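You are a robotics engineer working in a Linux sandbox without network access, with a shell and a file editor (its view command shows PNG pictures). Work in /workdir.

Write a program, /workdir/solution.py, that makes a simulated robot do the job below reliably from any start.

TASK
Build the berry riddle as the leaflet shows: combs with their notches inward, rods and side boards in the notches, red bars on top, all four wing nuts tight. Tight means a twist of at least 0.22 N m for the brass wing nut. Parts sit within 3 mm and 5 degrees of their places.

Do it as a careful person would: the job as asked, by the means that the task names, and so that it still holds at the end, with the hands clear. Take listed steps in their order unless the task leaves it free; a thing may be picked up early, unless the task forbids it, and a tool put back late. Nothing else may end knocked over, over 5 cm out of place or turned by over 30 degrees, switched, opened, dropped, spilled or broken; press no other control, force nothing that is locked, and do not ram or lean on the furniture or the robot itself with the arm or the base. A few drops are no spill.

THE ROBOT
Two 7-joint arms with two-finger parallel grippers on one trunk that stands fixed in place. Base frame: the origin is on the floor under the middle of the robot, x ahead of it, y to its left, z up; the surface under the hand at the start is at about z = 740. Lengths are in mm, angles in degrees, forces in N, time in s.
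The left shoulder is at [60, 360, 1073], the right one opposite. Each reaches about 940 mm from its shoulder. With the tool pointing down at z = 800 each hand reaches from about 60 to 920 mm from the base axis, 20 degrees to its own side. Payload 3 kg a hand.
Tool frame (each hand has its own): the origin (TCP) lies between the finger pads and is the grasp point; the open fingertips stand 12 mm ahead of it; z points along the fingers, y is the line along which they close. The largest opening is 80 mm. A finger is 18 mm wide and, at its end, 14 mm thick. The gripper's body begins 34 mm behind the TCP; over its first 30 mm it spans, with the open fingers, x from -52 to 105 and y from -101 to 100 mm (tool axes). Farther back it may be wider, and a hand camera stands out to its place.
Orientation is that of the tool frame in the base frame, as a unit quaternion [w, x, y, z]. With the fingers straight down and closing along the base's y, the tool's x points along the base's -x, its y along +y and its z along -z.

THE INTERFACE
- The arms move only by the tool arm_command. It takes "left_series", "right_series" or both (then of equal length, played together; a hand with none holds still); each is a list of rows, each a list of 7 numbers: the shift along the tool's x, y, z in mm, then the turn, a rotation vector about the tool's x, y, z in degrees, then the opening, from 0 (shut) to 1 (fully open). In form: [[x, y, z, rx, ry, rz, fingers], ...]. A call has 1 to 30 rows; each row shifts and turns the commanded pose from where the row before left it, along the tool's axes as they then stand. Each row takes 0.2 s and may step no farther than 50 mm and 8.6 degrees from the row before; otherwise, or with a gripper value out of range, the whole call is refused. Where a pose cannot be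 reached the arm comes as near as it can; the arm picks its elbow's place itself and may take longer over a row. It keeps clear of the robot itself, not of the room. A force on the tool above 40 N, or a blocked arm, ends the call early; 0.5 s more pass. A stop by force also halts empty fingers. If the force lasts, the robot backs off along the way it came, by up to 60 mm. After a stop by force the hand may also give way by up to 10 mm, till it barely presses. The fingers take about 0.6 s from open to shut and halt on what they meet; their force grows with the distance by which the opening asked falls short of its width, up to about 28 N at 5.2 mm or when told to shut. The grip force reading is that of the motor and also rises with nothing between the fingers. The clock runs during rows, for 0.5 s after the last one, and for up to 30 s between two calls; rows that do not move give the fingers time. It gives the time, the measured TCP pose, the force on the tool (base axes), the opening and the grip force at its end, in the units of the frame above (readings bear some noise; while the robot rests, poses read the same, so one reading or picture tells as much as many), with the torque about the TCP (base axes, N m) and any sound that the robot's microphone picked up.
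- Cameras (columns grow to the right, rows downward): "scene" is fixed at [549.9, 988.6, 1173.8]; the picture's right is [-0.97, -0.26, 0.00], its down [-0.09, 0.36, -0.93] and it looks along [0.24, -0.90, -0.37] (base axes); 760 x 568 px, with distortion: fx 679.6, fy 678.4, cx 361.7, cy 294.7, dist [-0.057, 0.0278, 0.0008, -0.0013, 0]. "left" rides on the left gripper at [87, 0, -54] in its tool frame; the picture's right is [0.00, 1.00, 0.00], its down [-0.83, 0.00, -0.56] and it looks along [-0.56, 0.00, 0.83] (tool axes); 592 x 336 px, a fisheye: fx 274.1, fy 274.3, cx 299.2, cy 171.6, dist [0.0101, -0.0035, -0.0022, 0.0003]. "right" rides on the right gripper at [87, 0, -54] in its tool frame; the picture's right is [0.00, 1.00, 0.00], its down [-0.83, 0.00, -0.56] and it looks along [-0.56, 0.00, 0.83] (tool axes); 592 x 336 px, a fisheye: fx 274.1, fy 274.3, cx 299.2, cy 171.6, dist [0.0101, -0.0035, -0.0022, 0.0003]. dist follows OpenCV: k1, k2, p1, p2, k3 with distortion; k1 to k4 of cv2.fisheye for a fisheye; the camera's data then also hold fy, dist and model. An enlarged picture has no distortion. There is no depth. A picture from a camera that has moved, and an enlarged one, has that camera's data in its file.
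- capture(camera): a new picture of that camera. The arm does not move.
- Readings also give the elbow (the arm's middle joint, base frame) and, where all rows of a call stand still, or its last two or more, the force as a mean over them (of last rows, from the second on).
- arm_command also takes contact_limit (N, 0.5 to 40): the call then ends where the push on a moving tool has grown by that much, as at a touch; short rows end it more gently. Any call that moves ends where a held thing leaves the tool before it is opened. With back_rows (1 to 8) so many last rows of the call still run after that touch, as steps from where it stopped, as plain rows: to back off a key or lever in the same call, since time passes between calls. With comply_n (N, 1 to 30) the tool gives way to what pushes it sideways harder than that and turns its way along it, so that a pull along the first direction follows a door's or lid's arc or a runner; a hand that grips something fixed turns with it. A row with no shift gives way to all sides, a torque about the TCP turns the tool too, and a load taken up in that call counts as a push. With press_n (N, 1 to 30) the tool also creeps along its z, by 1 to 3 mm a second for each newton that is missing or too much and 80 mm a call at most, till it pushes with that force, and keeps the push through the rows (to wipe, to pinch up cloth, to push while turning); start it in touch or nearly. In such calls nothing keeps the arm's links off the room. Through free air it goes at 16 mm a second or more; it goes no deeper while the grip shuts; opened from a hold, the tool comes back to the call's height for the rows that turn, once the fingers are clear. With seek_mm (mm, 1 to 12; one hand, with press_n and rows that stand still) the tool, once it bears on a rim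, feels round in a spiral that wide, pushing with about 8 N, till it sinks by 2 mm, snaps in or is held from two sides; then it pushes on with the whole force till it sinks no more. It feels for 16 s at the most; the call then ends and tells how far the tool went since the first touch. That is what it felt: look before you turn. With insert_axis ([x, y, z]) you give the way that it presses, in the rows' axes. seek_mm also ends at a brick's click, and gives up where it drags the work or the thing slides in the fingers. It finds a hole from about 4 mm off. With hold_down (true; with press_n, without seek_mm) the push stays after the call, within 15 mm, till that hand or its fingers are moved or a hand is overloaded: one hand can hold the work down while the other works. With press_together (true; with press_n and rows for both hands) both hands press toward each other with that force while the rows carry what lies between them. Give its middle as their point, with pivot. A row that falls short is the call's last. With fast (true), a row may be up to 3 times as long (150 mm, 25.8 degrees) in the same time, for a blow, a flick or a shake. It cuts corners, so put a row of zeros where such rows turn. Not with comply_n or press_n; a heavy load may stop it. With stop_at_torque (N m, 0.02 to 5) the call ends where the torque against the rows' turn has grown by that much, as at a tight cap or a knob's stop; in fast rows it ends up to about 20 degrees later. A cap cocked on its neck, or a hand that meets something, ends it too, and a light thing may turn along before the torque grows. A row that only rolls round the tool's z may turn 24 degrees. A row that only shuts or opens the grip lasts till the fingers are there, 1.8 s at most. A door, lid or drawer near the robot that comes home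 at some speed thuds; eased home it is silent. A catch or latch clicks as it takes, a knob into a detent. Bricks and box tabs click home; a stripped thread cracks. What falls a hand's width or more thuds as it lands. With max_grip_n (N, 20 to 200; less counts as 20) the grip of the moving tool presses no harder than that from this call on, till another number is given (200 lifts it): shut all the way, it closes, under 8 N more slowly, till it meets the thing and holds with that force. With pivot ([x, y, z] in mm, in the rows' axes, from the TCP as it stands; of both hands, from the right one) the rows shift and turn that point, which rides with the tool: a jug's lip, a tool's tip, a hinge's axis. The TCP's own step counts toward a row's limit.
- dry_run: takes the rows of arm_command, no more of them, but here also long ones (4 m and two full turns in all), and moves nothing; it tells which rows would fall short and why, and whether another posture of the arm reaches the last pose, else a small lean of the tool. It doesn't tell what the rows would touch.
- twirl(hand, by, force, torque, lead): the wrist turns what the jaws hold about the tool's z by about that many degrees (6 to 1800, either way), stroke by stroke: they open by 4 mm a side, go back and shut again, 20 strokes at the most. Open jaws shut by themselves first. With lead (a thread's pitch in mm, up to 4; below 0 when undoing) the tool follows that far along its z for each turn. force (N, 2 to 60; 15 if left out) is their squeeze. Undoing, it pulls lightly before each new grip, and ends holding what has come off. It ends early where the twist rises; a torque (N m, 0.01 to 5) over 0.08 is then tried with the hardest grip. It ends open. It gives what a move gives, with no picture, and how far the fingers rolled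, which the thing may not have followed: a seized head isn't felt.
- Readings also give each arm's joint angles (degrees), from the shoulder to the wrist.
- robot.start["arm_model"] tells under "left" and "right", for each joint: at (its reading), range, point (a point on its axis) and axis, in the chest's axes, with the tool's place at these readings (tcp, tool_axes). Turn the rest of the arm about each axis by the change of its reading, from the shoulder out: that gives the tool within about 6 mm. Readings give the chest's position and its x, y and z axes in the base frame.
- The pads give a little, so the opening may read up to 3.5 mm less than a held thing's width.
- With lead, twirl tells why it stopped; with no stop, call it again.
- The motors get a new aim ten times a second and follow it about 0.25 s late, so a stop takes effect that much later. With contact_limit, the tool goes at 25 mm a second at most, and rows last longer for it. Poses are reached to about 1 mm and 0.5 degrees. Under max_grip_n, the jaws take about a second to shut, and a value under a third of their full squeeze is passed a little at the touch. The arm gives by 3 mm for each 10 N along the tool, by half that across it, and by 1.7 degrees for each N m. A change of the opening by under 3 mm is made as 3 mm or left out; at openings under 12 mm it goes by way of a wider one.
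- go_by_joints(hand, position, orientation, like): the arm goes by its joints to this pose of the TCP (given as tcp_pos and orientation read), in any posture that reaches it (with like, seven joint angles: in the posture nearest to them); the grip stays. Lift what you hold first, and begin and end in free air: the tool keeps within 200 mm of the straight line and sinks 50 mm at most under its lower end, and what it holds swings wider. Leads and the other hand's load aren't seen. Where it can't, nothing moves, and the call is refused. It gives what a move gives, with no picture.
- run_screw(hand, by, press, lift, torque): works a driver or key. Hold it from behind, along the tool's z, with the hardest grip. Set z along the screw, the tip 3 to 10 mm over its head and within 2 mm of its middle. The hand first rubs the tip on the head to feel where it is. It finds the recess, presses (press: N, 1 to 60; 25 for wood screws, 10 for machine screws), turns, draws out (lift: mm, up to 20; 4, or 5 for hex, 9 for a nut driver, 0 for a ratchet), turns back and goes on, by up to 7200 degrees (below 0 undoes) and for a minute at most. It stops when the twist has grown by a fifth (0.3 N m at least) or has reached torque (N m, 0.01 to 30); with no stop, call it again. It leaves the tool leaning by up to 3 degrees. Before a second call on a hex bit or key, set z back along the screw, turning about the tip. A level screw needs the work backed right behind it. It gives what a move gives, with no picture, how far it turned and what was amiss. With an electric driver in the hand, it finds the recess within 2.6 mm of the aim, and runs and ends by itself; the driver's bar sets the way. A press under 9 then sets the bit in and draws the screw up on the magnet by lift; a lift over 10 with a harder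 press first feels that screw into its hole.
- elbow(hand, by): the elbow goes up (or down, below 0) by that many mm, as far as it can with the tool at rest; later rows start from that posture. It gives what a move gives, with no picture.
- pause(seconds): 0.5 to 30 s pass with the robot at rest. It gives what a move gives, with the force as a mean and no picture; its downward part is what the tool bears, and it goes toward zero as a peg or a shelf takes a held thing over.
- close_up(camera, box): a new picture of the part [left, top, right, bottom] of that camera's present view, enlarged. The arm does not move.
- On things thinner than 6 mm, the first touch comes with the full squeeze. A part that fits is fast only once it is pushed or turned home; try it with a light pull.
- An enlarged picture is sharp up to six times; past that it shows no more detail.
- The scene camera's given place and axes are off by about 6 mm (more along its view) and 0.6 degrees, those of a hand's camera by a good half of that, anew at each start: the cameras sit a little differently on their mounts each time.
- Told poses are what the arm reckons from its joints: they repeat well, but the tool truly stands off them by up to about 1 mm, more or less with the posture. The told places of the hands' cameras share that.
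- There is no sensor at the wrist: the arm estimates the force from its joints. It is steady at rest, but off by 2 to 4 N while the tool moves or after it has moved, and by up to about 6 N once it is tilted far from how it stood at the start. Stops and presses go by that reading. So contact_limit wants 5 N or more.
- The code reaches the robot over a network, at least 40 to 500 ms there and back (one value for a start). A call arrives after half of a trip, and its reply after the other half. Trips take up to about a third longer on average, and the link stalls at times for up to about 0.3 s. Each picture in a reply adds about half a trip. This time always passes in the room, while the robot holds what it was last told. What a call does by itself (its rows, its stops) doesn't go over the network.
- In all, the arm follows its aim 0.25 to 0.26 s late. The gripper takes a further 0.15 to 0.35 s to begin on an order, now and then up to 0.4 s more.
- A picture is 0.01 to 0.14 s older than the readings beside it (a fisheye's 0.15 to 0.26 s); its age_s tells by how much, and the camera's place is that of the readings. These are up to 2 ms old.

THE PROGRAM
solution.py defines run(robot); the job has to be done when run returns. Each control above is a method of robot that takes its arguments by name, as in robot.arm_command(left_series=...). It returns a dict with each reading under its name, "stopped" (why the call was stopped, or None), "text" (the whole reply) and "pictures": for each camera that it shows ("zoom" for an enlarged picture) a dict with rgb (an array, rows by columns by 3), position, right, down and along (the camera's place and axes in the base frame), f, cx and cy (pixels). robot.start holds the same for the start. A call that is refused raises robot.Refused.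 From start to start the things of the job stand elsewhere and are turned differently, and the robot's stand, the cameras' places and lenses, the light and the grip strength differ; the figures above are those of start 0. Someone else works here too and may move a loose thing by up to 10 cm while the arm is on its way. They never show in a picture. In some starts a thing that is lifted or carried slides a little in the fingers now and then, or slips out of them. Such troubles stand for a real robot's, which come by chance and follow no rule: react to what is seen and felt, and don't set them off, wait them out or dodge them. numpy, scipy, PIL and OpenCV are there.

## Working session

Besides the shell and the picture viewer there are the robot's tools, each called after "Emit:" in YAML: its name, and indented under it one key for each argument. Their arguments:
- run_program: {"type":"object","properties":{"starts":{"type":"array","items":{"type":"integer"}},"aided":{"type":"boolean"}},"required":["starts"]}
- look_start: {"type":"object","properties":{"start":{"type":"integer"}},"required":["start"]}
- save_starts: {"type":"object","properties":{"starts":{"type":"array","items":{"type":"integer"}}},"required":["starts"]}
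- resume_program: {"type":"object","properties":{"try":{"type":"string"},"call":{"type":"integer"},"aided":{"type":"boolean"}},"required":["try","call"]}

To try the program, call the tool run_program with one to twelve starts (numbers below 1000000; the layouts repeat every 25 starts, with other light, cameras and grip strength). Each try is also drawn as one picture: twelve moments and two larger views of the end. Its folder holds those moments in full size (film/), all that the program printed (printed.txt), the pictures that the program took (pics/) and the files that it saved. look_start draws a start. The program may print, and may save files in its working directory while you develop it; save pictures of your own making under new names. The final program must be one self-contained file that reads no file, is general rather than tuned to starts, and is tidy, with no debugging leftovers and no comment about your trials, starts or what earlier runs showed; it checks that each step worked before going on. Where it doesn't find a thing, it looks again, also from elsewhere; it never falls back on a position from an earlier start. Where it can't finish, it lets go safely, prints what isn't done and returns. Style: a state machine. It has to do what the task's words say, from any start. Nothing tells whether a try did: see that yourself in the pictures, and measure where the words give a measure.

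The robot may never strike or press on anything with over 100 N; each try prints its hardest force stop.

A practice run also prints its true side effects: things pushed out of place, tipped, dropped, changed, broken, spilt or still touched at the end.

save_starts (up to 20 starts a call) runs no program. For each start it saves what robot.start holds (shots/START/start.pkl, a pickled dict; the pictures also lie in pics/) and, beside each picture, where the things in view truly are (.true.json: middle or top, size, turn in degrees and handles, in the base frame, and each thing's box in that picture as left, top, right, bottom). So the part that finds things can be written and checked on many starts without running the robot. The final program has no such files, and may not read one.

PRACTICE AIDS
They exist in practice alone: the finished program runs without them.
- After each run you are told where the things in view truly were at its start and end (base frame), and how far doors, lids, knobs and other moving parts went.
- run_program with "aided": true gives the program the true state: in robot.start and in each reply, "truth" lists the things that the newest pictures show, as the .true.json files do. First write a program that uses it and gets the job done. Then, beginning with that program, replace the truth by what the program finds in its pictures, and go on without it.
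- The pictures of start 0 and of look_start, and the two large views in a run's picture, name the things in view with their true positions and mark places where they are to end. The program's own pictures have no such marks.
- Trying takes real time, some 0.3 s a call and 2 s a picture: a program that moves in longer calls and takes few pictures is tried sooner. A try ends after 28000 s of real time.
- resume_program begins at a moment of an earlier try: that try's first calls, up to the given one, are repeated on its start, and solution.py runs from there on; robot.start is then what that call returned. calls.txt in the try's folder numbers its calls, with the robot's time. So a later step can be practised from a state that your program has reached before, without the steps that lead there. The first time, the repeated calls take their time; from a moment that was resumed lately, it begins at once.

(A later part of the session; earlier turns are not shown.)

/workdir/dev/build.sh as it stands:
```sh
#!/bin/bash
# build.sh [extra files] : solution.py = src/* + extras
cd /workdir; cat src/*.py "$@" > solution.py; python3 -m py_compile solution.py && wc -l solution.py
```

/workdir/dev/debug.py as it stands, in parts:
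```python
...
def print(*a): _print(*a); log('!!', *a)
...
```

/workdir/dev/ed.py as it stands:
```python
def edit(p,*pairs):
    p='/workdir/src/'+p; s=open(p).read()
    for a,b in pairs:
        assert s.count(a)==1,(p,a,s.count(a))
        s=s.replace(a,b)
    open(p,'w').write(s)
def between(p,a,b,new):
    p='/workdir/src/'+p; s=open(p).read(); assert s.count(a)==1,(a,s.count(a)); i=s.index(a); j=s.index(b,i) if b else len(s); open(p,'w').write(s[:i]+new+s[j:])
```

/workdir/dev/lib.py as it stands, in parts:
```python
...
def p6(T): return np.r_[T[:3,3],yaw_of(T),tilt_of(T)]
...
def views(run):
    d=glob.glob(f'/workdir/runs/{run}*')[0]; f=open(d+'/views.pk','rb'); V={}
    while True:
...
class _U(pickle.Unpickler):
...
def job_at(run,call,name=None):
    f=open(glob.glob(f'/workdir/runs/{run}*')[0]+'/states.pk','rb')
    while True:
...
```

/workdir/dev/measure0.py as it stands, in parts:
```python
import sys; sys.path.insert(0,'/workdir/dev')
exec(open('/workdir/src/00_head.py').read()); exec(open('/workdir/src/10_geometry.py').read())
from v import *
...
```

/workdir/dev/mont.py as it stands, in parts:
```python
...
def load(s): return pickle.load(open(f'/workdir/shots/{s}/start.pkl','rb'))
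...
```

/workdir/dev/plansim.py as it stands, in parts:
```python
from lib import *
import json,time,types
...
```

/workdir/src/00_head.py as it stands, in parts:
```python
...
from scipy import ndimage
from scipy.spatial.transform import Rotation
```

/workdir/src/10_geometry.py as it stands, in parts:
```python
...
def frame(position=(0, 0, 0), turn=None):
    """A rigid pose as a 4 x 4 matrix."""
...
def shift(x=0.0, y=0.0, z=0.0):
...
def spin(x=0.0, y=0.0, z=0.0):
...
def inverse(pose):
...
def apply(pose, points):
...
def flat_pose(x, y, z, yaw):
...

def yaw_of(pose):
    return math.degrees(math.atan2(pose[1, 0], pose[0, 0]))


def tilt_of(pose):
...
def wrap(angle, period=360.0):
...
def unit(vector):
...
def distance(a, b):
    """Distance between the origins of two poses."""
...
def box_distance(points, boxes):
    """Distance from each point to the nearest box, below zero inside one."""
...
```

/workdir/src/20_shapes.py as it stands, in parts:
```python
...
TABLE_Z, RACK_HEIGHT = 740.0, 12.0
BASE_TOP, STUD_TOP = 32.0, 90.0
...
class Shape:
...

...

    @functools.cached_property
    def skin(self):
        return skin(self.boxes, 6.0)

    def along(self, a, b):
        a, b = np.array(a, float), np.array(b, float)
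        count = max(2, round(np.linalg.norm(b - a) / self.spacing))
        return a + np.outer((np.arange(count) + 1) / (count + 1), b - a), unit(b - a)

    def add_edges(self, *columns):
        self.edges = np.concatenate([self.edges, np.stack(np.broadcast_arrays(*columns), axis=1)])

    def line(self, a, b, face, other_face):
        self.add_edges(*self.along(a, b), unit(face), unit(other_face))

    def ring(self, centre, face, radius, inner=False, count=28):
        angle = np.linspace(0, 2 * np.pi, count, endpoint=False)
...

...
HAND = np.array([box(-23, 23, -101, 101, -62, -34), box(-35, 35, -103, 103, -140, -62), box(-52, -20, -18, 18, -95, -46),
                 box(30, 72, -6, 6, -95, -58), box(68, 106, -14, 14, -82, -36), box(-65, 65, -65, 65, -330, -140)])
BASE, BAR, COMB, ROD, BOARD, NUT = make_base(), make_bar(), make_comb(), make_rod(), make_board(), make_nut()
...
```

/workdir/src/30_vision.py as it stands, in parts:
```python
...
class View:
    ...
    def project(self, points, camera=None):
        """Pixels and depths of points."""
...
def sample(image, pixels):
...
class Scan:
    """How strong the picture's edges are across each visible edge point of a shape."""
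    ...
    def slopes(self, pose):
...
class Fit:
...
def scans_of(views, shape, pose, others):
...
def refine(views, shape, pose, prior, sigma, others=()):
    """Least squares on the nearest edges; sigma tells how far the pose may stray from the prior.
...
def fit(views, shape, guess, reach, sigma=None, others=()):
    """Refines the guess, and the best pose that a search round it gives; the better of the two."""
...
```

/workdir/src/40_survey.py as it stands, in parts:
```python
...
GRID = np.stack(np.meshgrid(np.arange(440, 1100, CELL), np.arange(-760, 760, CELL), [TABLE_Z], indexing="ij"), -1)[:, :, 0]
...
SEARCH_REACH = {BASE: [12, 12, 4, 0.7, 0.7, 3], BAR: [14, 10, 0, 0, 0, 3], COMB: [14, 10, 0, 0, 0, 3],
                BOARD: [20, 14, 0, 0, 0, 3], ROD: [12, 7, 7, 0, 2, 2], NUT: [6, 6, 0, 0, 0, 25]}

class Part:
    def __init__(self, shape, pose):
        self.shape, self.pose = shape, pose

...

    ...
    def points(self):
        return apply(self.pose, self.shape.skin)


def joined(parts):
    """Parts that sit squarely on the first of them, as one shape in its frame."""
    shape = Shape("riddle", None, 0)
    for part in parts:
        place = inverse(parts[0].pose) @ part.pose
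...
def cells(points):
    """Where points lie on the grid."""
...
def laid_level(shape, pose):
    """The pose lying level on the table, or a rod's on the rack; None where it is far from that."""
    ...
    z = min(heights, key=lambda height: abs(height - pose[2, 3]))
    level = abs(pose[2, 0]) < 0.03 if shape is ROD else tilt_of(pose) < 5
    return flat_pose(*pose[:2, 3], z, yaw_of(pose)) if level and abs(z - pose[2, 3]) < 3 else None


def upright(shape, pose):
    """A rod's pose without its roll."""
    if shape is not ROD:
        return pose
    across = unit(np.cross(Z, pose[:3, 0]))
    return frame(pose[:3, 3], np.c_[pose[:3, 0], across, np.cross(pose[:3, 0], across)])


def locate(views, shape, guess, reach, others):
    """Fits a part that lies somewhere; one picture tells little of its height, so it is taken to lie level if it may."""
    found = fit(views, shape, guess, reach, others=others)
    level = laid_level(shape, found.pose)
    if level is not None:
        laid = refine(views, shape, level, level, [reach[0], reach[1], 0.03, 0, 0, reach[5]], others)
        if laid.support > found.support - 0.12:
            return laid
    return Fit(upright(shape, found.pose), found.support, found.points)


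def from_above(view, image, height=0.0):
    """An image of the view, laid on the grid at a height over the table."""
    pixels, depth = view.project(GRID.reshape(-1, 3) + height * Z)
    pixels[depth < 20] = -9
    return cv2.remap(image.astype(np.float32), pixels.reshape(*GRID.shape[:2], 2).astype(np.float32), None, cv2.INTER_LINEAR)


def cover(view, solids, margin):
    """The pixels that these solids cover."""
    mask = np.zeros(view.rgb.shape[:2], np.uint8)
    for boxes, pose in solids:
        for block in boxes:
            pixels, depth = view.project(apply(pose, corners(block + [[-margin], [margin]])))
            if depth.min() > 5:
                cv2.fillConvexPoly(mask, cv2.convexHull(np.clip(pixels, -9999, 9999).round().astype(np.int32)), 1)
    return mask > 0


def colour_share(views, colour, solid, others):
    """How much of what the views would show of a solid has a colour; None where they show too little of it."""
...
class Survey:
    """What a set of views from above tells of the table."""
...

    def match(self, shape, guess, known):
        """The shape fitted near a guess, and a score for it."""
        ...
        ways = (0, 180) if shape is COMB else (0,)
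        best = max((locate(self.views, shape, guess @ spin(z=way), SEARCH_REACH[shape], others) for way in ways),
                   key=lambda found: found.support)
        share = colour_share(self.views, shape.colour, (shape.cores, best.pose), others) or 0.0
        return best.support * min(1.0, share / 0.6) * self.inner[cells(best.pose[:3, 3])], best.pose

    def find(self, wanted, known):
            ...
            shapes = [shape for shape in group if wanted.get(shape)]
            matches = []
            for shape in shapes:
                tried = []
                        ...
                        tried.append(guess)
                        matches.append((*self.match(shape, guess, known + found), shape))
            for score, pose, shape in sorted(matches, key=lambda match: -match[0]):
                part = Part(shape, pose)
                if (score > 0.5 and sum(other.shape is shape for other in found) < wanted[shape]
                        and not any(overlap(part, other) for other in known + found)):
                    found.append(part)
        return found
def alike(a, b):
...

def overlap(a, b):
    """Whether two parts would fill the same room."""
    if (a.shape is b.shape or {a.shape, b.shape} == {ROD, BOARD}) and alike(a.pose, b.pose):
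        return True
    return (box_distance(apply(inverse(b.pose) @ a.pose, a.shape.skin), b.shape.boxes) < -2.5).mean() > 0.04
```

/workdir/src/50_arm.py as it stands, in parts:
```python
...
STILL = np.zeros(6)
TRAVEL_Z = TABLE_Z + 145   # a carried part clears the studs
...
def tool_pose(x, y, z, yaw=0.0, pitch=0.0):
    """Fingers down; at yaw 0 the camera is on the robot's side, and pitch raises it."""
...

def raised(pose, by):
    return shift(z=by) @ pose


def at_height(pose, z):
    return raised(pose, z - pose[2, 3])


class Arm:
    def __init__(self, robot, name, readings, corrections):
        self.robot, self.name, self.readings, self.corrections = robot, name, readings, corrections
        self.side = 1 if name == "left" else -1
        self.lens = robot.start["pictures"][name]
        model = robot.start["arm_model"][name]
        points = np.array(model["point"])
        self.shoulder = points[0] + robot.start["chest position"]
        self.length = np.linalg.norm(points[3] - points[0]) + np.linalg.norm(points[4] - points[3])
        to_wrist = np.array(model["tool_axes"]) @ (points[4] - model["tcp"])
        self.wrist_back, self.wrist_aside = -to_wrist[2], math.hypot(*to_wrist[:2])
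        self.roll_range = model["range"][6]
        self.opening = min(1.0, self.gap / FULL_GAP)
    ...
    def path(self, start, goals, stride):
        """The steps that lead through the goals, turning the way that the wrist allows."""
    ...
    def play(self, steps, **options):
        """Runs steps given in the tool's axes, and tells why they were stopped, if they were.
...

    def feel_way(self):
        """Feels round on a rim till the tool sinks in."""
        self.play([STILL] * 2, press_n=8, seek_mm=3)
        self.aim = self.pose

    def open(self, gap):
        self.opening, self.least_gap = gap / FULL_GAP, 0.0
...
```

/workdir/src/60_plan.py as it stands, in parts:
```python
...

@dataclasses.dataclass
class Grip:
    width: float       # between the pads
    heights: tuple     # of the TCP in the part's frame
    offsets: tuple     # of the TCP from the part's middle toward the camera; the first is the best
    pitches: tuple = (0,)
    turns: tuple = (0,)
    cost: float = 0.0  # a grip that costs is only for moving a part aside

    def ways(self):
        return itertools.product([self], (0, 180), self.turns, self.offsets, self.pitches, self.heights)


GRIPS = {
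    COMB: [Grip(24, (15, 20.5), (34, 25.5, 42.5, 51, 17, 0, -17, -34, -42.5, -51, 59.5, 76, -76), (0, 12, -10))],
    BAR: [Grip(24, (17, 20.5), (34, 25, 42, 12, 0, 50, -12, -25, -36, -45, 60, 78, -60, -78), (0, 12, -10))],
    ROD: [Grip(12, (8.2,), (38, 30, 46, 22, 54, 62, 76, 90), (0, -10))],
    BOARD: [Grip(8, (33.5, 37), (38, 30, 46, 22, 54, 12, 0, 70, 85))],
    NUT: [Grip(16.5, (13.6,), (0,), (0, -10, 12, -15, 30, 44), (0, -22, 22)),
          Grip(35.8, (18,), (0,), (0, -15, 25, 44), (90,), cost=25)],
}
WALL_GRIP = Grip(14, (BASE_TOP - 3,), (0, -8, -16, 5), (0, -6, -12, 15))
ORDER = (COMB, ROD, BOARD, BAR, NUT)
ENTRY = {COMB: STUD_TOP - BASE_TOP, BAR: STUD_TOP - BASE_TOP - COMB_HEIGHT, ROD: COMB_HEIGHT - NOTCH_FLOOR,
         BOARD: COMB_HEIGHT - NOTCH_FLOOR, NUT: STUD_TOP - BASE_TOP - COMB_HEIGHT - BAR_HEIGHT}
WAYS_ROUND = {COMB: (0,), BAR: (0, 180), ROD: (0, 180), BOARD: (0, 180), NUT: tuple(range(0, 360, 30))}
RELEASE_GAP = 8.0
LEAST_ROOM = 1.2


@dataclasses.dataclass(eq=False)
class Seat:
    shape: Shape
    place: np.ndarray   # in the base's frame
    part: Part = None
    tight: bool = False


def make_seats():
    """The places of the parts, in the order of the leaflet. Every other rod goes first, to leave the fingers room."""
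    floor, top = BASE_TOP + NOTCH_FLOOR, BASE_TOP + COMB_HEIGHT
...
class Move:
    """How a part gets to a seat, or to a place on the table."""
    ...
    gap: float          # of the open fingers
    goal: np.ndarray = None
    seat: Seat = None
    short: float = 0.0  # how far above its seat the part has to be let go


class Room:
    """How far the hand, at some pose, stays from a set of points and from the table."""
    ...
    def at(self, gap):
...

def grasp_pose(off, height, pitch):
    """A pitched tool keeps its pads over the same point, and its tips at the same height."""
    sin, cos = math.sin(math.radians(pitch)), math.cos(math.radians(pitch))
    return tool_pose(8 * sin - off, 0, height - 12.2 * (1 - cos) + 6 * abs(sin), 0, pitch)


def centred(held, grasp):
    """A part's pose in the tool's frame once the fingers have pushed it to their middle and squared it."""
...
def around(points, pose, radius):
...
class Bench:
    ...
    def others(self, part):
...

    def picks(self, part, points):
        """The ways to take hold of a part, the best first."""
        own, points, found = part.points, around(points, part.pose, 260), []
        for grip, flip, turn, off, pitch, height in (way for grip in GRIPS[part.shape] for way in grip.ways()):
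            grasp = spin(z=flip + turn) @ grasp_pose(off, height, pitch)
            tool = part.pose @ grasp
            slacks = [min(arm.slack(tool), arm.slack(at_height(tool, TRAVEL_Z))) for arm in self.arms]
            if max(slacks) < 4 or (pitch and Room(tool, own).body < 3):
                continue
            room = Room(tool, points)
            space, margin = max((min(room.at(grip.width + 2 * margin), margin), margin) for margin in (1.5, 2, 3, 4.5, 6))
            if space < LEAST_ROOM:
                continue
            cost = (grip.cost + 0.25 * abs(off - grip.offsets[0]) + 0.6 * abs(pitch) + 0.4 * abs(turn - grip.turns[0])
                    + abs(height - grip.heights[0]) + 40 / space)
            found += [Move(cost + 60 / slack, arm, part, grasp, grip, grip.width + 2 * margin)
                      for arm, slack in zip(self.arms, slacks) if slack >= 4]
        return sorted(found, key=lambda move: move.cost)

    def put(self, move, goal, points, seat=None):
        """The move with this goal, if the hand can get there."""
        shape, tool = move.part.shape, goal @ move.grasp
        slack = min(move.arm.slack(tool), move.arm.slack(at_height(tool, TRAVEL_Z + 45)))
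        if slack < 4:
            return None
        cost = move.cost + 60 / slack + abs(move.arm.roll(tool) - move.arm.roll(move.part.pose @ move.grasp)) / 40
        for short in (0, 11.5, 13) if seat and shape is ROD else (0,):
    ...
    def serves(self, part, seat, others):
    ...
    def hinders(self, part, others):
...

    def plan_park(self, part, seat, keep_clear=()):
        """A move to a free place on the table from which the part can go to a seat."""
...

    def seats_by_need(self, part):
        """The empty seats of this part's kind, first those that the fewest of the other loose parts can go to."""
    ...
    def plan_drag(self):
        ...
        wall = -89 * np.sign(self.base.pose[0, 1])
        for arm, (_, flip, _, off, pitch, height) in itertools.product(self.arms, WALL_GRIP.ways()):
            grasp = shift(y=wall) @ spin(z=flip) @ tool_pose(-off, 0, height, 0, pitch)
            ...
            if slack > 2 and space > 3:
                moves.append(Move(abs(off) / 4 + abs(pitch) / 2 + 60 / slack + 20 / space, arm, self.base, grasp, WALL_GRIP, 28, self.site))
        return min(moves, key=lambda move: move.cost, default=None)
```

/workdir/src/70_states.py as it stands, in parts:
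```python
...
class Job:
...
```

```bash
cd /workdir && mkdir -p old && cp -r src old/src_ctx5 && cat > /tmp/e.py <<'E'
import sys; sys.path.insert(0,'dev')
from ed import *
edit('00_head.py',('from scipy.spatial.transform import Rotation','from scipy.spatial import KDTree\nfrom scipy.spatial.transform import Rotation'))
edit('50_arm.py',('''def raised(pose, by):
    return shift(z=by) @ pose


def at_height(pose, z):
    return raised(pose, z - pose[2, 3])


''',''),('''    def feel_way(self):
        """Feels round on a rim till the tool sinks in."""
        self.play([STILL] * 2, press_n=8, seek_mm=3)
        self.aim = self.pose

''',''))
edit('10_geometry.py',('''def yaw_of(pose):''','''def raised(pose, by):
    return shift(z=by) @ pose


def at_height(pose, z):
    return raised(pose, z - pose[2, 3])


def unrolled(pose):
    """The pose turned about its x axis till its y axis is level."""
    across = unit(np.cross(Z, pose[:3, 0]))
    across *= math.copysign(1, across @ pose[:3, 1])
    return frame(pose[:3, 3], np.c_[pose[:3, 0], across, np.cross(pose[:3, 0], across)])


def roll_of(pose):
    return math.degrees(math.atan2(pose[2, 1], pose[2, 2]))


def yaw_of(pose):'''))
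edit('20_shapes.py',('''    def along(self, a, b):''','''    @functools.cached_property
    def spine(self):
        """Points along the middle of the shape, from end to end."""
        low, high = self.skin.min(0), self.skin.max(0)
        return (low + high) / 2 + np.outer(np.linspace(low[0], high[0], 21), X)

    def rolled(self, roll):
        """A turn about the spine."""
        return shift(*self.spine[10]) @ spin(x=roll) @ shift(*-self.spine[10])

    def lying(self, place, roll):
        """The pose on the table at a place, rolled over by so much."""
        pose = flat_pose(*place[:3, 3], yaw_of(place)) @ self.rolled(roll)
        return raised(pose, TABLE_Z - apply(pose, self.skin)[:, 2].min())

    def along(self, a, b):'''))

edit('40_survey.py',('''

class Part:''','''# The rolls at which a toppled part comes to rest; with its ends swapped, they give all the ways that it can lie.
TOPPLED = {BAR: (90,), BOARD: (90, 180), COMB: (90, 180, -90), NUT: (90, 122, 180)}


class Part:'''),
('''        return apply(self.pose, self.shape.skin)
''','''        return apply(self.pose, self.shape.skin)

    @property
    def astray(self):
        """Whether it has toppled, or rides on something."""
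        return laid_level(self.shape, self.pose) is None
'''),
('''    level = abs(pose[2, 0]) < 0.03 if shape is ROD else tilt_of(pose) < 5
    return flat_pose(*pose[:2, 3], z, yaw_of(pose)) if level and abs(z - pose[2, 3]) < 3 else None
''','''    level = abs(pose[2, 0]) < 0.05 and tilt_of(pose) < 8 or shape is NUT and tilt_of(pose) < 25
    return flat_pose(*pose[:2, 3], z, yaw_of(pose)) if level and abs(z - pose[2, 3]) < 4.5 else None
'''))
between('40_survey.py','def upright(shape','def from_above','''def upright(shape, pose):
    """A rod's roll means nothing, and a bar is the same upside down."""
    if shape in (ROD, BAR) and pose[2, 2] < -0.7:
        pose = pose @ shape.rolled(180)
    return unrolled(pose) if shape is ROD else pose


def reach_in(axes, reach):
    """A reach that is given in some frame, in the nearest of these other axes."""
    return (np.reshape(reach, (2, 3)) @ np.abs(axes[:3, :3]).round()).ravel()


def locate(views, shape, guess, reach, others):
    """Fits a part that lies somewhere; one picture tells little of its height, so it is taken to lie level if it may."""
    found = fit(views, shape, guess, reach_in(spin(x=90 * round(roll_of(guess) / 90)), reach), others=others)
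    level = laid_level(shape, found.pose)
    if level is not None:
        laid = refine(views, shape, level, level, [reach[0], reach[1], 0.03, 0, 0, reach[5]], others)
        if laid.support > found.support - 0.12:
            return laid
    return Fit(upright(shape, found.pose), found.support, found.points)


def identify(views, shape, guess, reach, others):
    """Locates a part; where the fit is doubtful, it may lie on another of its faces."""
    best = found = locate(views, shape, guess, reach, others)
    if 0.2 < found.support < 0.8 and shape in TOPPLED:
        middle = found.pose @ shift(*shape.spine[10])
        for roll, way in itertools.product((0, *TOPPLED[shape]), (0, 180)):
            other = locate(views, shape, shape.lying(middle @ spin(z=way), roll), SEARCH_REACH[shape], others)
            if other.support > max(best.support, found.support + 0.1) and other.points > found.points / 2:
                best = other
    return best


''')
edit('40_survey.py',('''        best = max((locate(self.views, shape, guess @ spin(z=way), SEARCH_REACH[shape], others) for way in ways),
                   key=lambda found: found.support)
        share = colour_share(self.views, shape.colour, (shape.cores, best.pose), others) or 0.0
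        return best.support * min(1.0, share / 0.6) * self.inner[cells(best.pose[:3, 3])], best.pose
''','''        best = max((identify(self.views, shape, guess @ spin(z=way), SEARCH_REACH[shape], others) for way in ways),
                   key=lambda found: found.support)
        share = colour_share(self.views, shape.colour, (shape.cores, best.pose), others) or 0.0
        doubt = 0.15 * Part(shape, best.pose).astray
        return (best.support - doubt) * min(1.0, share / 0.6) * self.inner[cells(best.pose[:3, 3])], best.pose
'''),
('''                if (score > 0.5 and sum(other.shape is shape for other in found) < wanted[shape]
                        and not any(overlap(part, other) for other in known + found)):
''','''                if score > 0.5 and sum(other.shape is shape for other in found) < wanted[shape] and has_room(part, known + found):
'''))
between('40_survey.py','def overlap(a, b)',None,'''def overlap(a, b):
    """Whether one part would reach into another."""
    into = inverse(b.pose) @ a.pose
    return ((box_distance(apply(into, a.shape.skin), b.shape.boxes) < -2.5).mean() > 0.04
            or (box_distance(apply(into, a.shape.spine), b.shape.boxes) < 3).mean() > 0.15)


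def has_room(part, others):
    return part.points[:, 2].min() > TABLE_Z - 4 and not any(overlap(part, other) or overlap(other, part) for other in others)


''')
open('src/45_search.py','w').write('''# ---------------------------------------------------------------- finding a part that has fallen

STRAY_HEIGHTS = np.arange(3.0, 112.0, 2.5)
STRAY_REACH = {BAR: [14, 9, 9, 16, 3, 3], COMB: [14, 9, 9, 16, 3, 3], BOARD: [18, 9, 9, 16, 3, 3], ROD: [20, 9, 9, 0, 3, 3],
               NUT: [7, 7, 7, 18, 18, 18]}


def doubled(directions):
    """Directions at twice their angles, so that opposite ones are the same."""
    x, y = directions[..., 0], directions[..., 1]
    return unit(np.stack([x * x - y * y, 2 * x * y], -1))


class Search:
    """Looks for one part, lying in any way, by the edges beside its colour that none of the known parts accounts for."""

    def __init__(self, views, shape, known):
        self.views, self.shape, self.known = views, shape, known
        self.solids = [part.solid for part in known]
        self.masks, self.fields = zip(*map(self.strange_edges, views))

    def strange_edges(self, view):
        """Their pixels, and for every pixel the doubled normal of the nearest one, which fades with the distance."""
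        colours = cv2.GaussianBlur(view.lab, (0, 0), 0.8) * np.float32([0.6, 1, 1])
        across, down = (cv2.Sobel(colours, -1, i, 1 - i) for i in (1, 0))
        normals = unit(np.dstack([(across ** 2 - down ** 2).sum(2), 2 * (across * down).sum(2)]))
        mask = cv2.Canny((10 * across).astype(np.int16), (10 * down).astype(np.int16), 60, 140, L2gradient=True) > 0
        mask &= ndimage.binary_dilation(view.colours[self.shape.colour], iterations=2) & ~cover(view, view.screens, 2)
        scans = [Scan(view, part.shape, part.pose, [other.solid for other in self.known if other is not part]) for part in self.known]
        expected = KDTree(np.concatenate([np.c_[scan.pixels, 6 * doubled(scan.normals)] for scan in scans]))
        mask[mask] = expected.query(np.c_[np.argwhere(mask)[:, ::-1], 6 * normals[mask]])[0] > 4
        apart, nearest = ndimage.distance_transform_edt(~mask, return_indices=True)
        return mask, (normals[tuple(nearest)] * np.exp(-apart ** 2 / 6)[..., None]).astype(np.float32)

    def evidence(self, lines):
        """For each of the points of each line, how well the views that see it show a strange edge along the line."""
        total, count = 0.0, 0.5
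        for view, field in zip(self.views, self.fields):
            pixels = view.project(lines.reshape(-1, 3))[0].reshape(*lines.shape[:2], 2)
            inside = ((pixels > 0) & (pixels < view.size)).all(2)
            agreement = -(sample(field, pixels) * doubled(pixels[:, -1:] - pixels[:, :1])).sum(2)
            total, count = total + inside * np.maximum(agreement, 0) ** 2, count + inside
        return total / count

    def long_edges(self):
        """Poses along straight edges of the part's length, as (score, pose); the other views tell how high each end lies."""
        reach, found = self.shape.spine[-1, 0], []
        for view, mask in zip(self.views, self.masks):
            strokes = cv2.HoughLinesP(mask.astype(np.uint8), 1, math.radians(0.5), 25, minLineLength=45, maxLineGap=30)
            for stroke in sorted([] if strokes is None else strokes.reshape(-1, 2, 2), key=lambda ends: -math.dist(*ends))[:30]:
                rays = np.c_[(stroke - view.centre) / view.f, [1, 1]] @ view.pose[:3, :3].T
                ends = [view.pose[:3, 3] + np.outer((TABLE_Z + STRAY_HEIGHTS - view.pose[2, 3]) / ray[2], ray) for ray in rays]
                a, b = (np.reshape(points, (-1, 3)) for points in np.broadcast_arrays(ends[0][:, None], ends[1][None]))
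                lying = np.abs(unit(b - a)[:, 2]) < 0.6
                a, b = a[lying], b[lying]
                best = np.argmax(self.evidence(np.linspace(a, b, 24, axis=1)).mean(1))
                axis = unit(b[best] - a[best])
                line = (a[best] + b[best]) / 2 + np.outer(np.arange(-2 * reach, 2 * reach, 2.0), axis)
                scores = ndimage.uniform_filter1d(self.evidence(line[None])[0], int(reach), mode="constant")
                pose = unrolled(frame(line[np.argmax(scores)], np.c_[axis, np.cross(Z, axis), Z]))
                found.append((scores.max(), pose))
        return found

    def knots(self):
        """Places where the views agree on a knot of edges, as (score, pose)."""
        blurred = [cv2.GaussianBlur(mask.astype(np.float32), (0, 0), 8) for mask in self.masks]
        heights = STRAY_HEIGHTS[2::3]
        scores = np.dstack([np.sort([from_above(view, image, height) for view, image in zip(self.views, blurred)], axis=0)[1]
                            for height in heights])
        peaks = np.argwhere((scores > 0.02) & (scores >= ndimage.maximum_filter(scores, (15, 15, 99))))
        return [(scores[i, j, k], shift(*GRID[i, j] + heights[k] * Z)) for i, j, k in peaks]

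    def guesses(self, pose):
        """The ways that the part might lie with an upper edge along this pose, or a nut with its middle at it."""
        shape, middle = self.shape, self.shape.spine[10]
        if shape is NUT:
            return [pose @ spin(z=yaw) @ spin(x=roll) @ shift(*-middle) for roll in (0, 60, *TOPPLED[NUT]) for yaw in range(0, 360, 30)]
        if shape is ROD:
            return [pose @ shift(y=side) for side in (-5, 5)]
        edges = np.array([[0, y, z] for y in (shape.skin[:, 1].min(), shape.skin[:, 1].max()) for z in (0, 2 * middle[2])])
        return [pose @ spin(x=roll) @ shift(*-edge) for roll in range(0, 180 if shape is BAR else 360, 30) for edge in edges
                if apply(spin(x=roll), edge - middle)[2] > 1]

    def score(self, found):
        """The fit's support, less where its edges are not strange ones or its faces not of its colour."""
        shown = [(sample(field, scan.pixels[:, None])[:, 0] * doubled(scan.normals)).sum(1) > 0.5
                 for view, field in zip(self.views, self.fields) for scan in scans_of([view], self.shape, found.pose, self.solids)]
        if found.points < 60 or not has_room(Part(self.shape, found.pose), self.known):
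            return 0.0
        share = colour_share(self.views, self.shape.colour, (self.shape.cores, found.pose), []) or 0.0
        return found.support * min(1.0, np.concatenate(shown).mean() / 0.45) * min(1.0, share / 0.6)

    def find(self, table):
        """The part, if it is seen over this part of the grid."""
        tried, fits = [], []
        for _, pose in sorted(self.knots() if self.shape is NUT else self.long_edges(), key=lambda place: -place[0]):
            if len(tried) < 5 and table[cells(pose[:3, 3])] and not any(alike(pose, other) for other in tried):
                tried.append(pose)
                fits += [fit(self.views, self.shape, guess, STRAY_REACH[self.shape], others=self.solids) for guess in self.guesses(pose)]
                best = max(fits, key=self.score)
                if self.score(best) > 0.75:
                    break
                fits = [best]
        if not fits:
            return None
        best = max(best, locate(self.views, self.shape, best.pose, STRAY_REACH[self.shape], self.solids), key=self.score)
        return Part(self.shape, upright(self.shape, best.pose)) if self.score(best) > 0.5 else None


''')

between('60_plan.py','@dataclasses.dataclass\nclass Grip','ORDER = ','''@dataclasses.dataclass
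class Grip:
    width: float        # between the pads
    heights: tuple      # of the TCP over the pivot
    offsets: tuple      # of the TCP from the part's middle toward the camera; the first is the best
    pitches: tuple = (0,)
    turns: tuple = (0,)
    cost: float = 0.0   # a grip that costs is only for moving a part on the table
    rolls: tuple = (0,)  # of the part, when it lies right for this grip
    pivot: float = 0.0  # the height in the part's frame about which it is rolled

    def ways(self):
        return itertools.product([self], self.rolls, (0, 180), self.turns, self.offsets, self.pitches, self.heights)

    def grasp(self, roll, turn, off, pitch, height):
        """The tool in the part's frame. A pitched tool keeps its pads over the same point, and its tips as high."""
        sin, cos = math.sin(math.radians(pitch)), math.cos(math.radians(pitch))
        tool = tool_pose(8 * sin - off, 0, height - 12.2 * (1 - cos) + 6 * abs(sin), 0, pitch)
        return shift(z=self.pivot) @ spin(x=-roll) @ spin(z=turn) @ tool


STRAY_OFFSETS = (45, 55, 35, 65, 20, 0, -20, -45, -65, 80)
GRIPS = {
    COMB: [Grip(24, (15, 20.5), (34, 25.5, 42.5, 51, 17, 0, -17, -34, -42.5, -51, 59.5, 76, -76), (0, 12, -10)),
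           Grip(20, (5, 10), STRAY_OFFSETS, (0, -10, 12), cost=25, rolls=(90, -90), pivot=10),
           Grip(24, (5, 10), STRAY_OFFSETS, (0, -10, 12), cost=25, rolls=(180,), pivot=10)],
    BAR: [Grip(24, (17, 20.5), (34, 25, 42, 12, 0, 50, -12, -25, -36, -45, 60, 78, -60, -78), (0, 12, -10)),
          Grip(26, (5, 10, 16), STRAY_OFFSETS, (0, -10, 12), cost=25, rolls=(90, -90), pivot=13),
          Grip(24, (6, 16), STRAY_OFFSETS, (0, -10, 12), cost=25, pivot=13)],
    ROD: [Grip(12, (8.2,), (38, 30, 46, 22, 54, 62, 76, 90), (0, -10)),
          Grip(12, (8.2, 10.2), STRAY_OFFSETS, (0, -10, 12), cost=25)],
    BOARD: [Grip(8, (33.5, 37), (38, 30, 46, 22, 54, 12, 0, 70, 85)),
            Grip(38, (7, 9.2, 11), STRAY_OFFSETS, (0, -10, 12), cost=25, rolls=(90, -90), pivot=19),
            Grip(8, (15, 21), STRAY_OFFSETS, (0, -10, 12), cost=25, rolls=(0, 180), pivot=19)],
    NUT: [Grip(16.5, (13.6,), (0,), (0, -10, 12, -15, 30, 44), (0, -22, 22)),
          Grip(35.8, (18,), (0,), (0, -15, 25, 44), (90,), cost=25),
          Grip(35.8, (5.5, 7.2, 8.8), (0,), (0, -15, -24, 25, 40, 48), (90,), cost=25,
               rolls=(60, -60, 90, -90, 122, -122, 150, -150, 180), pivot=15)],
}
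WALL_GRIP = Grip(14, (BASE_TOP - 3,), (0, -8, -16, 5), (0, -6, -12, 15))
''')
edit('60_plan.py',('''    goal: np.ndarray = None
    seat: Seat = None
    short: float = 0.0  # how far above its seat the part has to be let go
''','''    roll: float = 0.0   # with which the part is set down
    goal: np.ndarray = None
    seat: Seat = None
    short: float = 0.0  # how far above its seat the part has to be let go
    onward: "Move" = None  # the move of the other hand, which takes the part over

    @property
    def tool(self):
        """Where the hand takes hold. The fingers shut level, and square a part that leans."""
        return unrolled(self.part.pose @ self.grasp)

    @property
    def lifted(self):
        """Where the hand has the part clear of everything, even if it slopes."""
        return at_height(self.tool, TRAVEL_Z + 130 * abs(self.part.pose[2, 0]))
'''),
('''def grasp_pose(off, height, pitch):
    """A pitched tool keeps its pads over the same point, and its tips at the same height."""
    sin, cos = math.sin(math.radians(pitch)), math.cos(math.radians(pitch))
    return tool_pose(8 * sin - off, 0, height - 12.2 * (1 - cos) + 6 * abs(sin), 0, pitch)


''',''))
between('60_plan.py','    def picks(self','    def put(self','''    def picks(self, part, points):
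        """The ways to take hold of a part, the best first."""
        own, points, found = part.points, around(points, part.pose, 260), []
        grips = [grip for grip in GRIPS[part.shape] if part.astray or not grip.cost or part.shape is NUT]
        for grip, roll, flip, turn, off, pitch, height in (way for grip in grips for way in grip.ways()):
            if abs(wrap(roll_of(part.pose) - roll)) > (50 if roll == 0 or part.shape is not NUT else 20):
                continue
            move = Move(0, None, part, grip.grasp(roll, flip + turn, off, pitch, height), grip, 0, roll)
            tool, lifted = move.tool, move.lifted
            slacks = [min(arm.slack(tool), arm.slack(lifted)) for arm in self.arms]
            if max(slacks) < 4 or (pitch and Room(tool, own).body < 3):
                continue
            room, width = Room(tool, points), grip.width + 36 * abs((part.pose @ move.grasp)[2, 1])
            space, margin = max((min(room.at(width + 2 * margin), margin), margin) for margin in (1.5, 2, 3, 4.5, 6))
            if space < LEAST_ROOM:
                continue
            cost = (grip.cost + 0.25 * abs(off - grip.offsets[0]) + 0.6 * abs(pitch) + 0.4 * abs(turn - grip.turns[0])
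                    + abs(height - grip.heights[0]) + 40 / space + width - grip.width)
            found += [dataclasses.replace(move, cost=cost + 60 / slack, arm=arm, gap=width + 2 * margin)
                      for arm, slack in zip(self.arms, slacks) if slack >= 4]
        return sorted(found, key=lambda move: move.cost)

''')
edit('60_plan.py',('''move.arm.roll(move.part.pose @ move.grasp)) / 40''','''move.arm.roll(move.tool)) / 40'''))
between('60_plan.py','    def plan_park(self','    def seats_by_need','''    def plan_park(self, part, seat=None, keep_clear=(), picks=None):
        """A move to a free place on the table; if a seat is given, to one from which the part can go there."""
        shape, points = part.shape, self.points(self.others(part))
        picks, loose = self.picks(part, points) if picks is None else picks, [other for other in self.loose if other is not part]
        picks = [move for arm in self.arms for move in [move for move in picks if move.arm is arm][:6]]
        stretch = 0 if shape is NUT else 60
        builders = [arm for arm in self.arms if not seat or arm.slack(tool_pose(*(self.site @ seat.place)[:2, 3], TRAVEL_Z)) > -stretch]
        tried, effort = [], 0
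        for place in self.free_spots(part, keep_clear) if picks else []:
            tool = tool_pose(*place[:3, 3])
            if (not any(arm.slack(tool) > -stretch for arm in builders) or not any(move.arm.slack(tool) > -stretch for move in picks)
                    or shape is not NUT and any(alike(place, other) for other in tried[-300:])):
                continue
            tried.append(place)
            near = around(points, place, 215)
            moves = [self.put(move, shape.lying(place @ spin(z=way), move.roll), near) for move in picks for way in (0, 180)]
            move = min(filter(None, moves), key=lambda move: move.cost, default=None)
            if move:
                parked, effort = Part(shape, shape.lying(move.goal, 0)), effort + (1 if shape is NUT else 5)
                if not seat or self.serves(parked, seat, loose) and not self.hinders(parked, loose):
                    return move
            if effort > 400:
                break
        return None

    def plan_righting(self, part):
        """A toppled nut is turned by the wrist as far as the table allows; a longer part takes both hands."""
        picks = [move for move in self.picks(part, self.points(self.others(part))) if move.roll]
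        if part.shape is not NUT:
            return next(filter(None, map(self.plan_hand_over, picks[:12])), None)
        roll, turned = roll_of(part.pose), []
        for move, turn in itertools.product(picks, (100, 90, 82, 74, 66)):
            rest = roll - np.clip(roll, -turn, turn)
            if Room(NUT.lying(part.pose, rest) @ move.grasp, np.zeros((0, 3))).body > 0:
                turned.append(dataclasses.replace(move, roll=rest, cost=move.cost + 2 * abs(rest)))
        return self.plan_park(part, picks=sorted(turned, key=lambda move: move.cost))

    def plan_hand_over(self, move):
        """The other hand takes the far end, from a quarter turn nearer to the part's top, and sets it down."""
        taker = next(arm for arm in self.arms if arm is not move.arm)
        roll, turn = move.roll - math.copysign(90, move.roll), 0 if move.grasp[0, 0] > 0 else 180
        grip = next(grip for grip in GRIPS[move.part.shape] if roll in grip.rolls)
        for off in (45, 55, 65):
            grasp = grip.grasp(roll, turn, off, 0, grip.heights[0])
            if box_distance(apply(inverse(grasp) @ move.grasp, skin(HAND, 10)), HAND).min() > 7:
                onward = self.plan_park(move.part, picks=[Move(0, taker, move.part, grasp, grip, grip.width + 16, roll)])
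                return onward and dataclasses.replace(move, onward=onward)
        return None

''')
edit('60_plan.py',('''        for arm, (_, flip, _, off, pitch, height) in''','''        for arm, (_, _, flip, _, off, pitch, height) in'''),
('WALL_GRIP, 28, self.site))','WALL_GRIP, 28, goal=self.site))'))
E
python3 /tmp/e.py && tail -c 200 src/60_plan.py | od -c | tail -3; tail -c 30 src/50_arm.py | od -c | tail -3
```

```text
0000260   o   v   e   .   c   o   s   t   ,       d   e   f   a   u   l
0000300   t   =   N   o   n   e   )  \n
0000310
0000000   .   t   o   o   l   )   )  \n                                
0000020   r   e   t   u   r   n       v   i   e   w  \n  \n  \n
0000036
```

```bash
cd /workdir && cat > dev/survtest.py <<'E'
from lib import *
import time
def states(run):
    f=open(glob.glob(f'/workdir/runs/{run}*')[0]+'/states.pk','rb')
    while True:
        try: yield pickle.load(f)
        except EOFError: return
for run in sys.argv[1:]:
    V=views(run); S=[(c,n,b) for c,n,b in states(run)]; ns=[n for n in sorted(V) if V[n].state=='SURVEY']; k=0
    for i,(c,n,b) in enumerate(S):
        if n!='SURVEY': continue
        vs=[V[j] for j in ns[4*k:4*k+4]]; k+=1
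        if len(vs)<4 or k>3: break
        job=_U(io.BytesIO(zlib.decompress(S[i+1][2]))).load(); B=job.bench
        for v in vs: v.corrections=job.arms[0].corrections
        old=B.loose; B.loose=[]; t=time.time(); new=Survey(vs).find(B.missing(),B.built); B.loose=new
        d=lambda p:'%s %.0f %.0f %.0f y%.0f r%.0f t%.0f'%(p.shape.name,*p6(p.pose)[:4],roll_of(p.pose),tilt_of(p.pose))
        same=lambda p,q:p.shape is q.shape and distance(p.pose,q.pose)<5
        print(run[4:],'v',vs[0].n,'%.0fs'%(time.time()-t),'miss',{s.name:n for s,n in B.missing().items()},'astray',[d(p) for p in new if p.astray],'new',[d(p) for p in new if not any(same(p,q) for q in old)],'gone',[d(p) for p in old if not any(same(p,q) for q in new)],flush=True)
E
sed -i 's/^from lib import \*$/from lib import *\nfrom lib import _U/' dev/survtest.py
(timeout 570 ./py dev/survtest.py 026_start35 026_start15 026_start19 026_start23 026_start27 025_start7 > /tmp/o1 2>&1 &) ; timeout 570 ./py dev/survtest.py 026_start43 026_start31 026_start39 025_start11 025_start6 025_start8 025_start9 > /tmp/o2 2>&1; sleep 5; cat /tmp/o1 /tmp/o2 | cut -c1-300
```

```text
start35 v 11 63s miss {} astray [] new ['rod 770 183 758 y0 r0 t0', 'board 660 -36 740 y94 r-0 t0'] gone ['rod 663 -37 744 y93 r0 t2', 'board 624 75 740 y88 r-0 t0']
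start35 v 17 60s miss {} astray [] new [] gone []
start35 v 34 60s miss {} astray [] new [] gone []
start15 v 11 63s miss {} astray [] new [] gone []
start15 v 28 58s miss {} astray [] new [] gone []
start15 v 142 8s miss {} astray [] new [] gone []
start19 v 11 57s miss {} astray [] new [] gone []
start19 v 28 58s miss {} astray [] new [] gone []
start19 v 60 45s miss {} astray [] new [] gone []
start23 v 11 66s miss {} astray [] new ['rod 770 222 758 y-0 r-0 t0', 'board 650 -57 740 y88 r-0 t0'] gone ['rod 650 -56 761 y89 r0 t3', 'board 678 -61 740 y90 r-0 t0']
start43 v 11 54s miss {} astray [] new [] gone []
start43 v 28 60s miss {} astray [] new [] gone []
start43 v 49 61s miss {} astray [] new [] gone []
start31 v 11 55s miss {} astray [] new ['board 633 18 740 y94 r0 t0', 'nut 705 -212 740 y10 r-0 t0'] gone ['board 707 -101 740 y90 r0 t0']
start31 v 15 65s miss {} astray [] new [] gone []
start31 v 32 58s miss {} astray [] new [] gone []
start39 v 11 60s miss {} astray [] new [] gone []
start39 v 28 67s miss {} astray [] new ['board 728 -458 740 y0 r-0 t0'] gone ['board 741 -460 740 y0 r-0 t0']
start11 v 11 71s miss {} astray [] new [] gone []
```

```bash
cd /workdir && cat > /tmp/e.py <<'E'
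import sys; sys.path.insert(0,'dev')
from ed import *
between('40_survey.py','    def match(self','    def find(self','''    def match(self, shape, guess, others):
        """The shape fitted near a guess, and a score for it."""
        ways = (0, 180) if shape is COMB else (0,)
        best = max((locate(self.views, shape, guess @ spin(z=way), SEARCH_REACH[shape], others) for way in ways),
                   key=lambda found: found.support)
        share = colour_share(self.views, shape.colour, (shape.cores, best.pose), others) or 0.0
        doubt = 0.15 * Part(shape, best.pose).astray
        return (best.support - doubt) * min(1.0, share / 0.6) * self.inner[cells(best.pose[:3, 3])], best

''')
edit('40_survey.py',('''            matches = []
''','''            matches, others = [], [part.solid for part in known + found]
'''),('self.match(shape, guess, known + found)','self.match(shape, guess, others)'),
('''            for score, pose, shape in sorted(matches, key=lambda match: -match[0]):
                part = Part(shape, pose)
                if score > 0.5 and sum(other.shape is shape for other in found) < wanted[shape] and has_room(part, known + found):
                    found.append(part)
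''','''            for score, best, shape in sorted(matches, key=lambda match: -match[0]):
                if (score > 0.5 and sum(other.shape is shape for other in found) < wanted[shape]
                        and has_room(Part(shape, best.pose), known + found)):
                    found.append(Part(shape, reconsider(self.views, shape, best, others).pose))
'''))
E
python3 /tmp/e.py; timeout 300 ./py dev/plansim.py 3 9 | cut -c1-300; dev/build.sh dev/debug.py dev/chaos.py
```

```text
3 n15; y0; bd r (700,-328,-90); bd l (610,284,-90); drag c15; relay nut r (710,-196,-30); nut:r o2 p-15 g12 c34 t5
9 n15; y0; bd r (660,-424,-90); bd r (600,-292,-90); drag c3; relay nut r (680,-220,30); nut:r o1 p-10 g12 c30 t4
2287 solution.py
```

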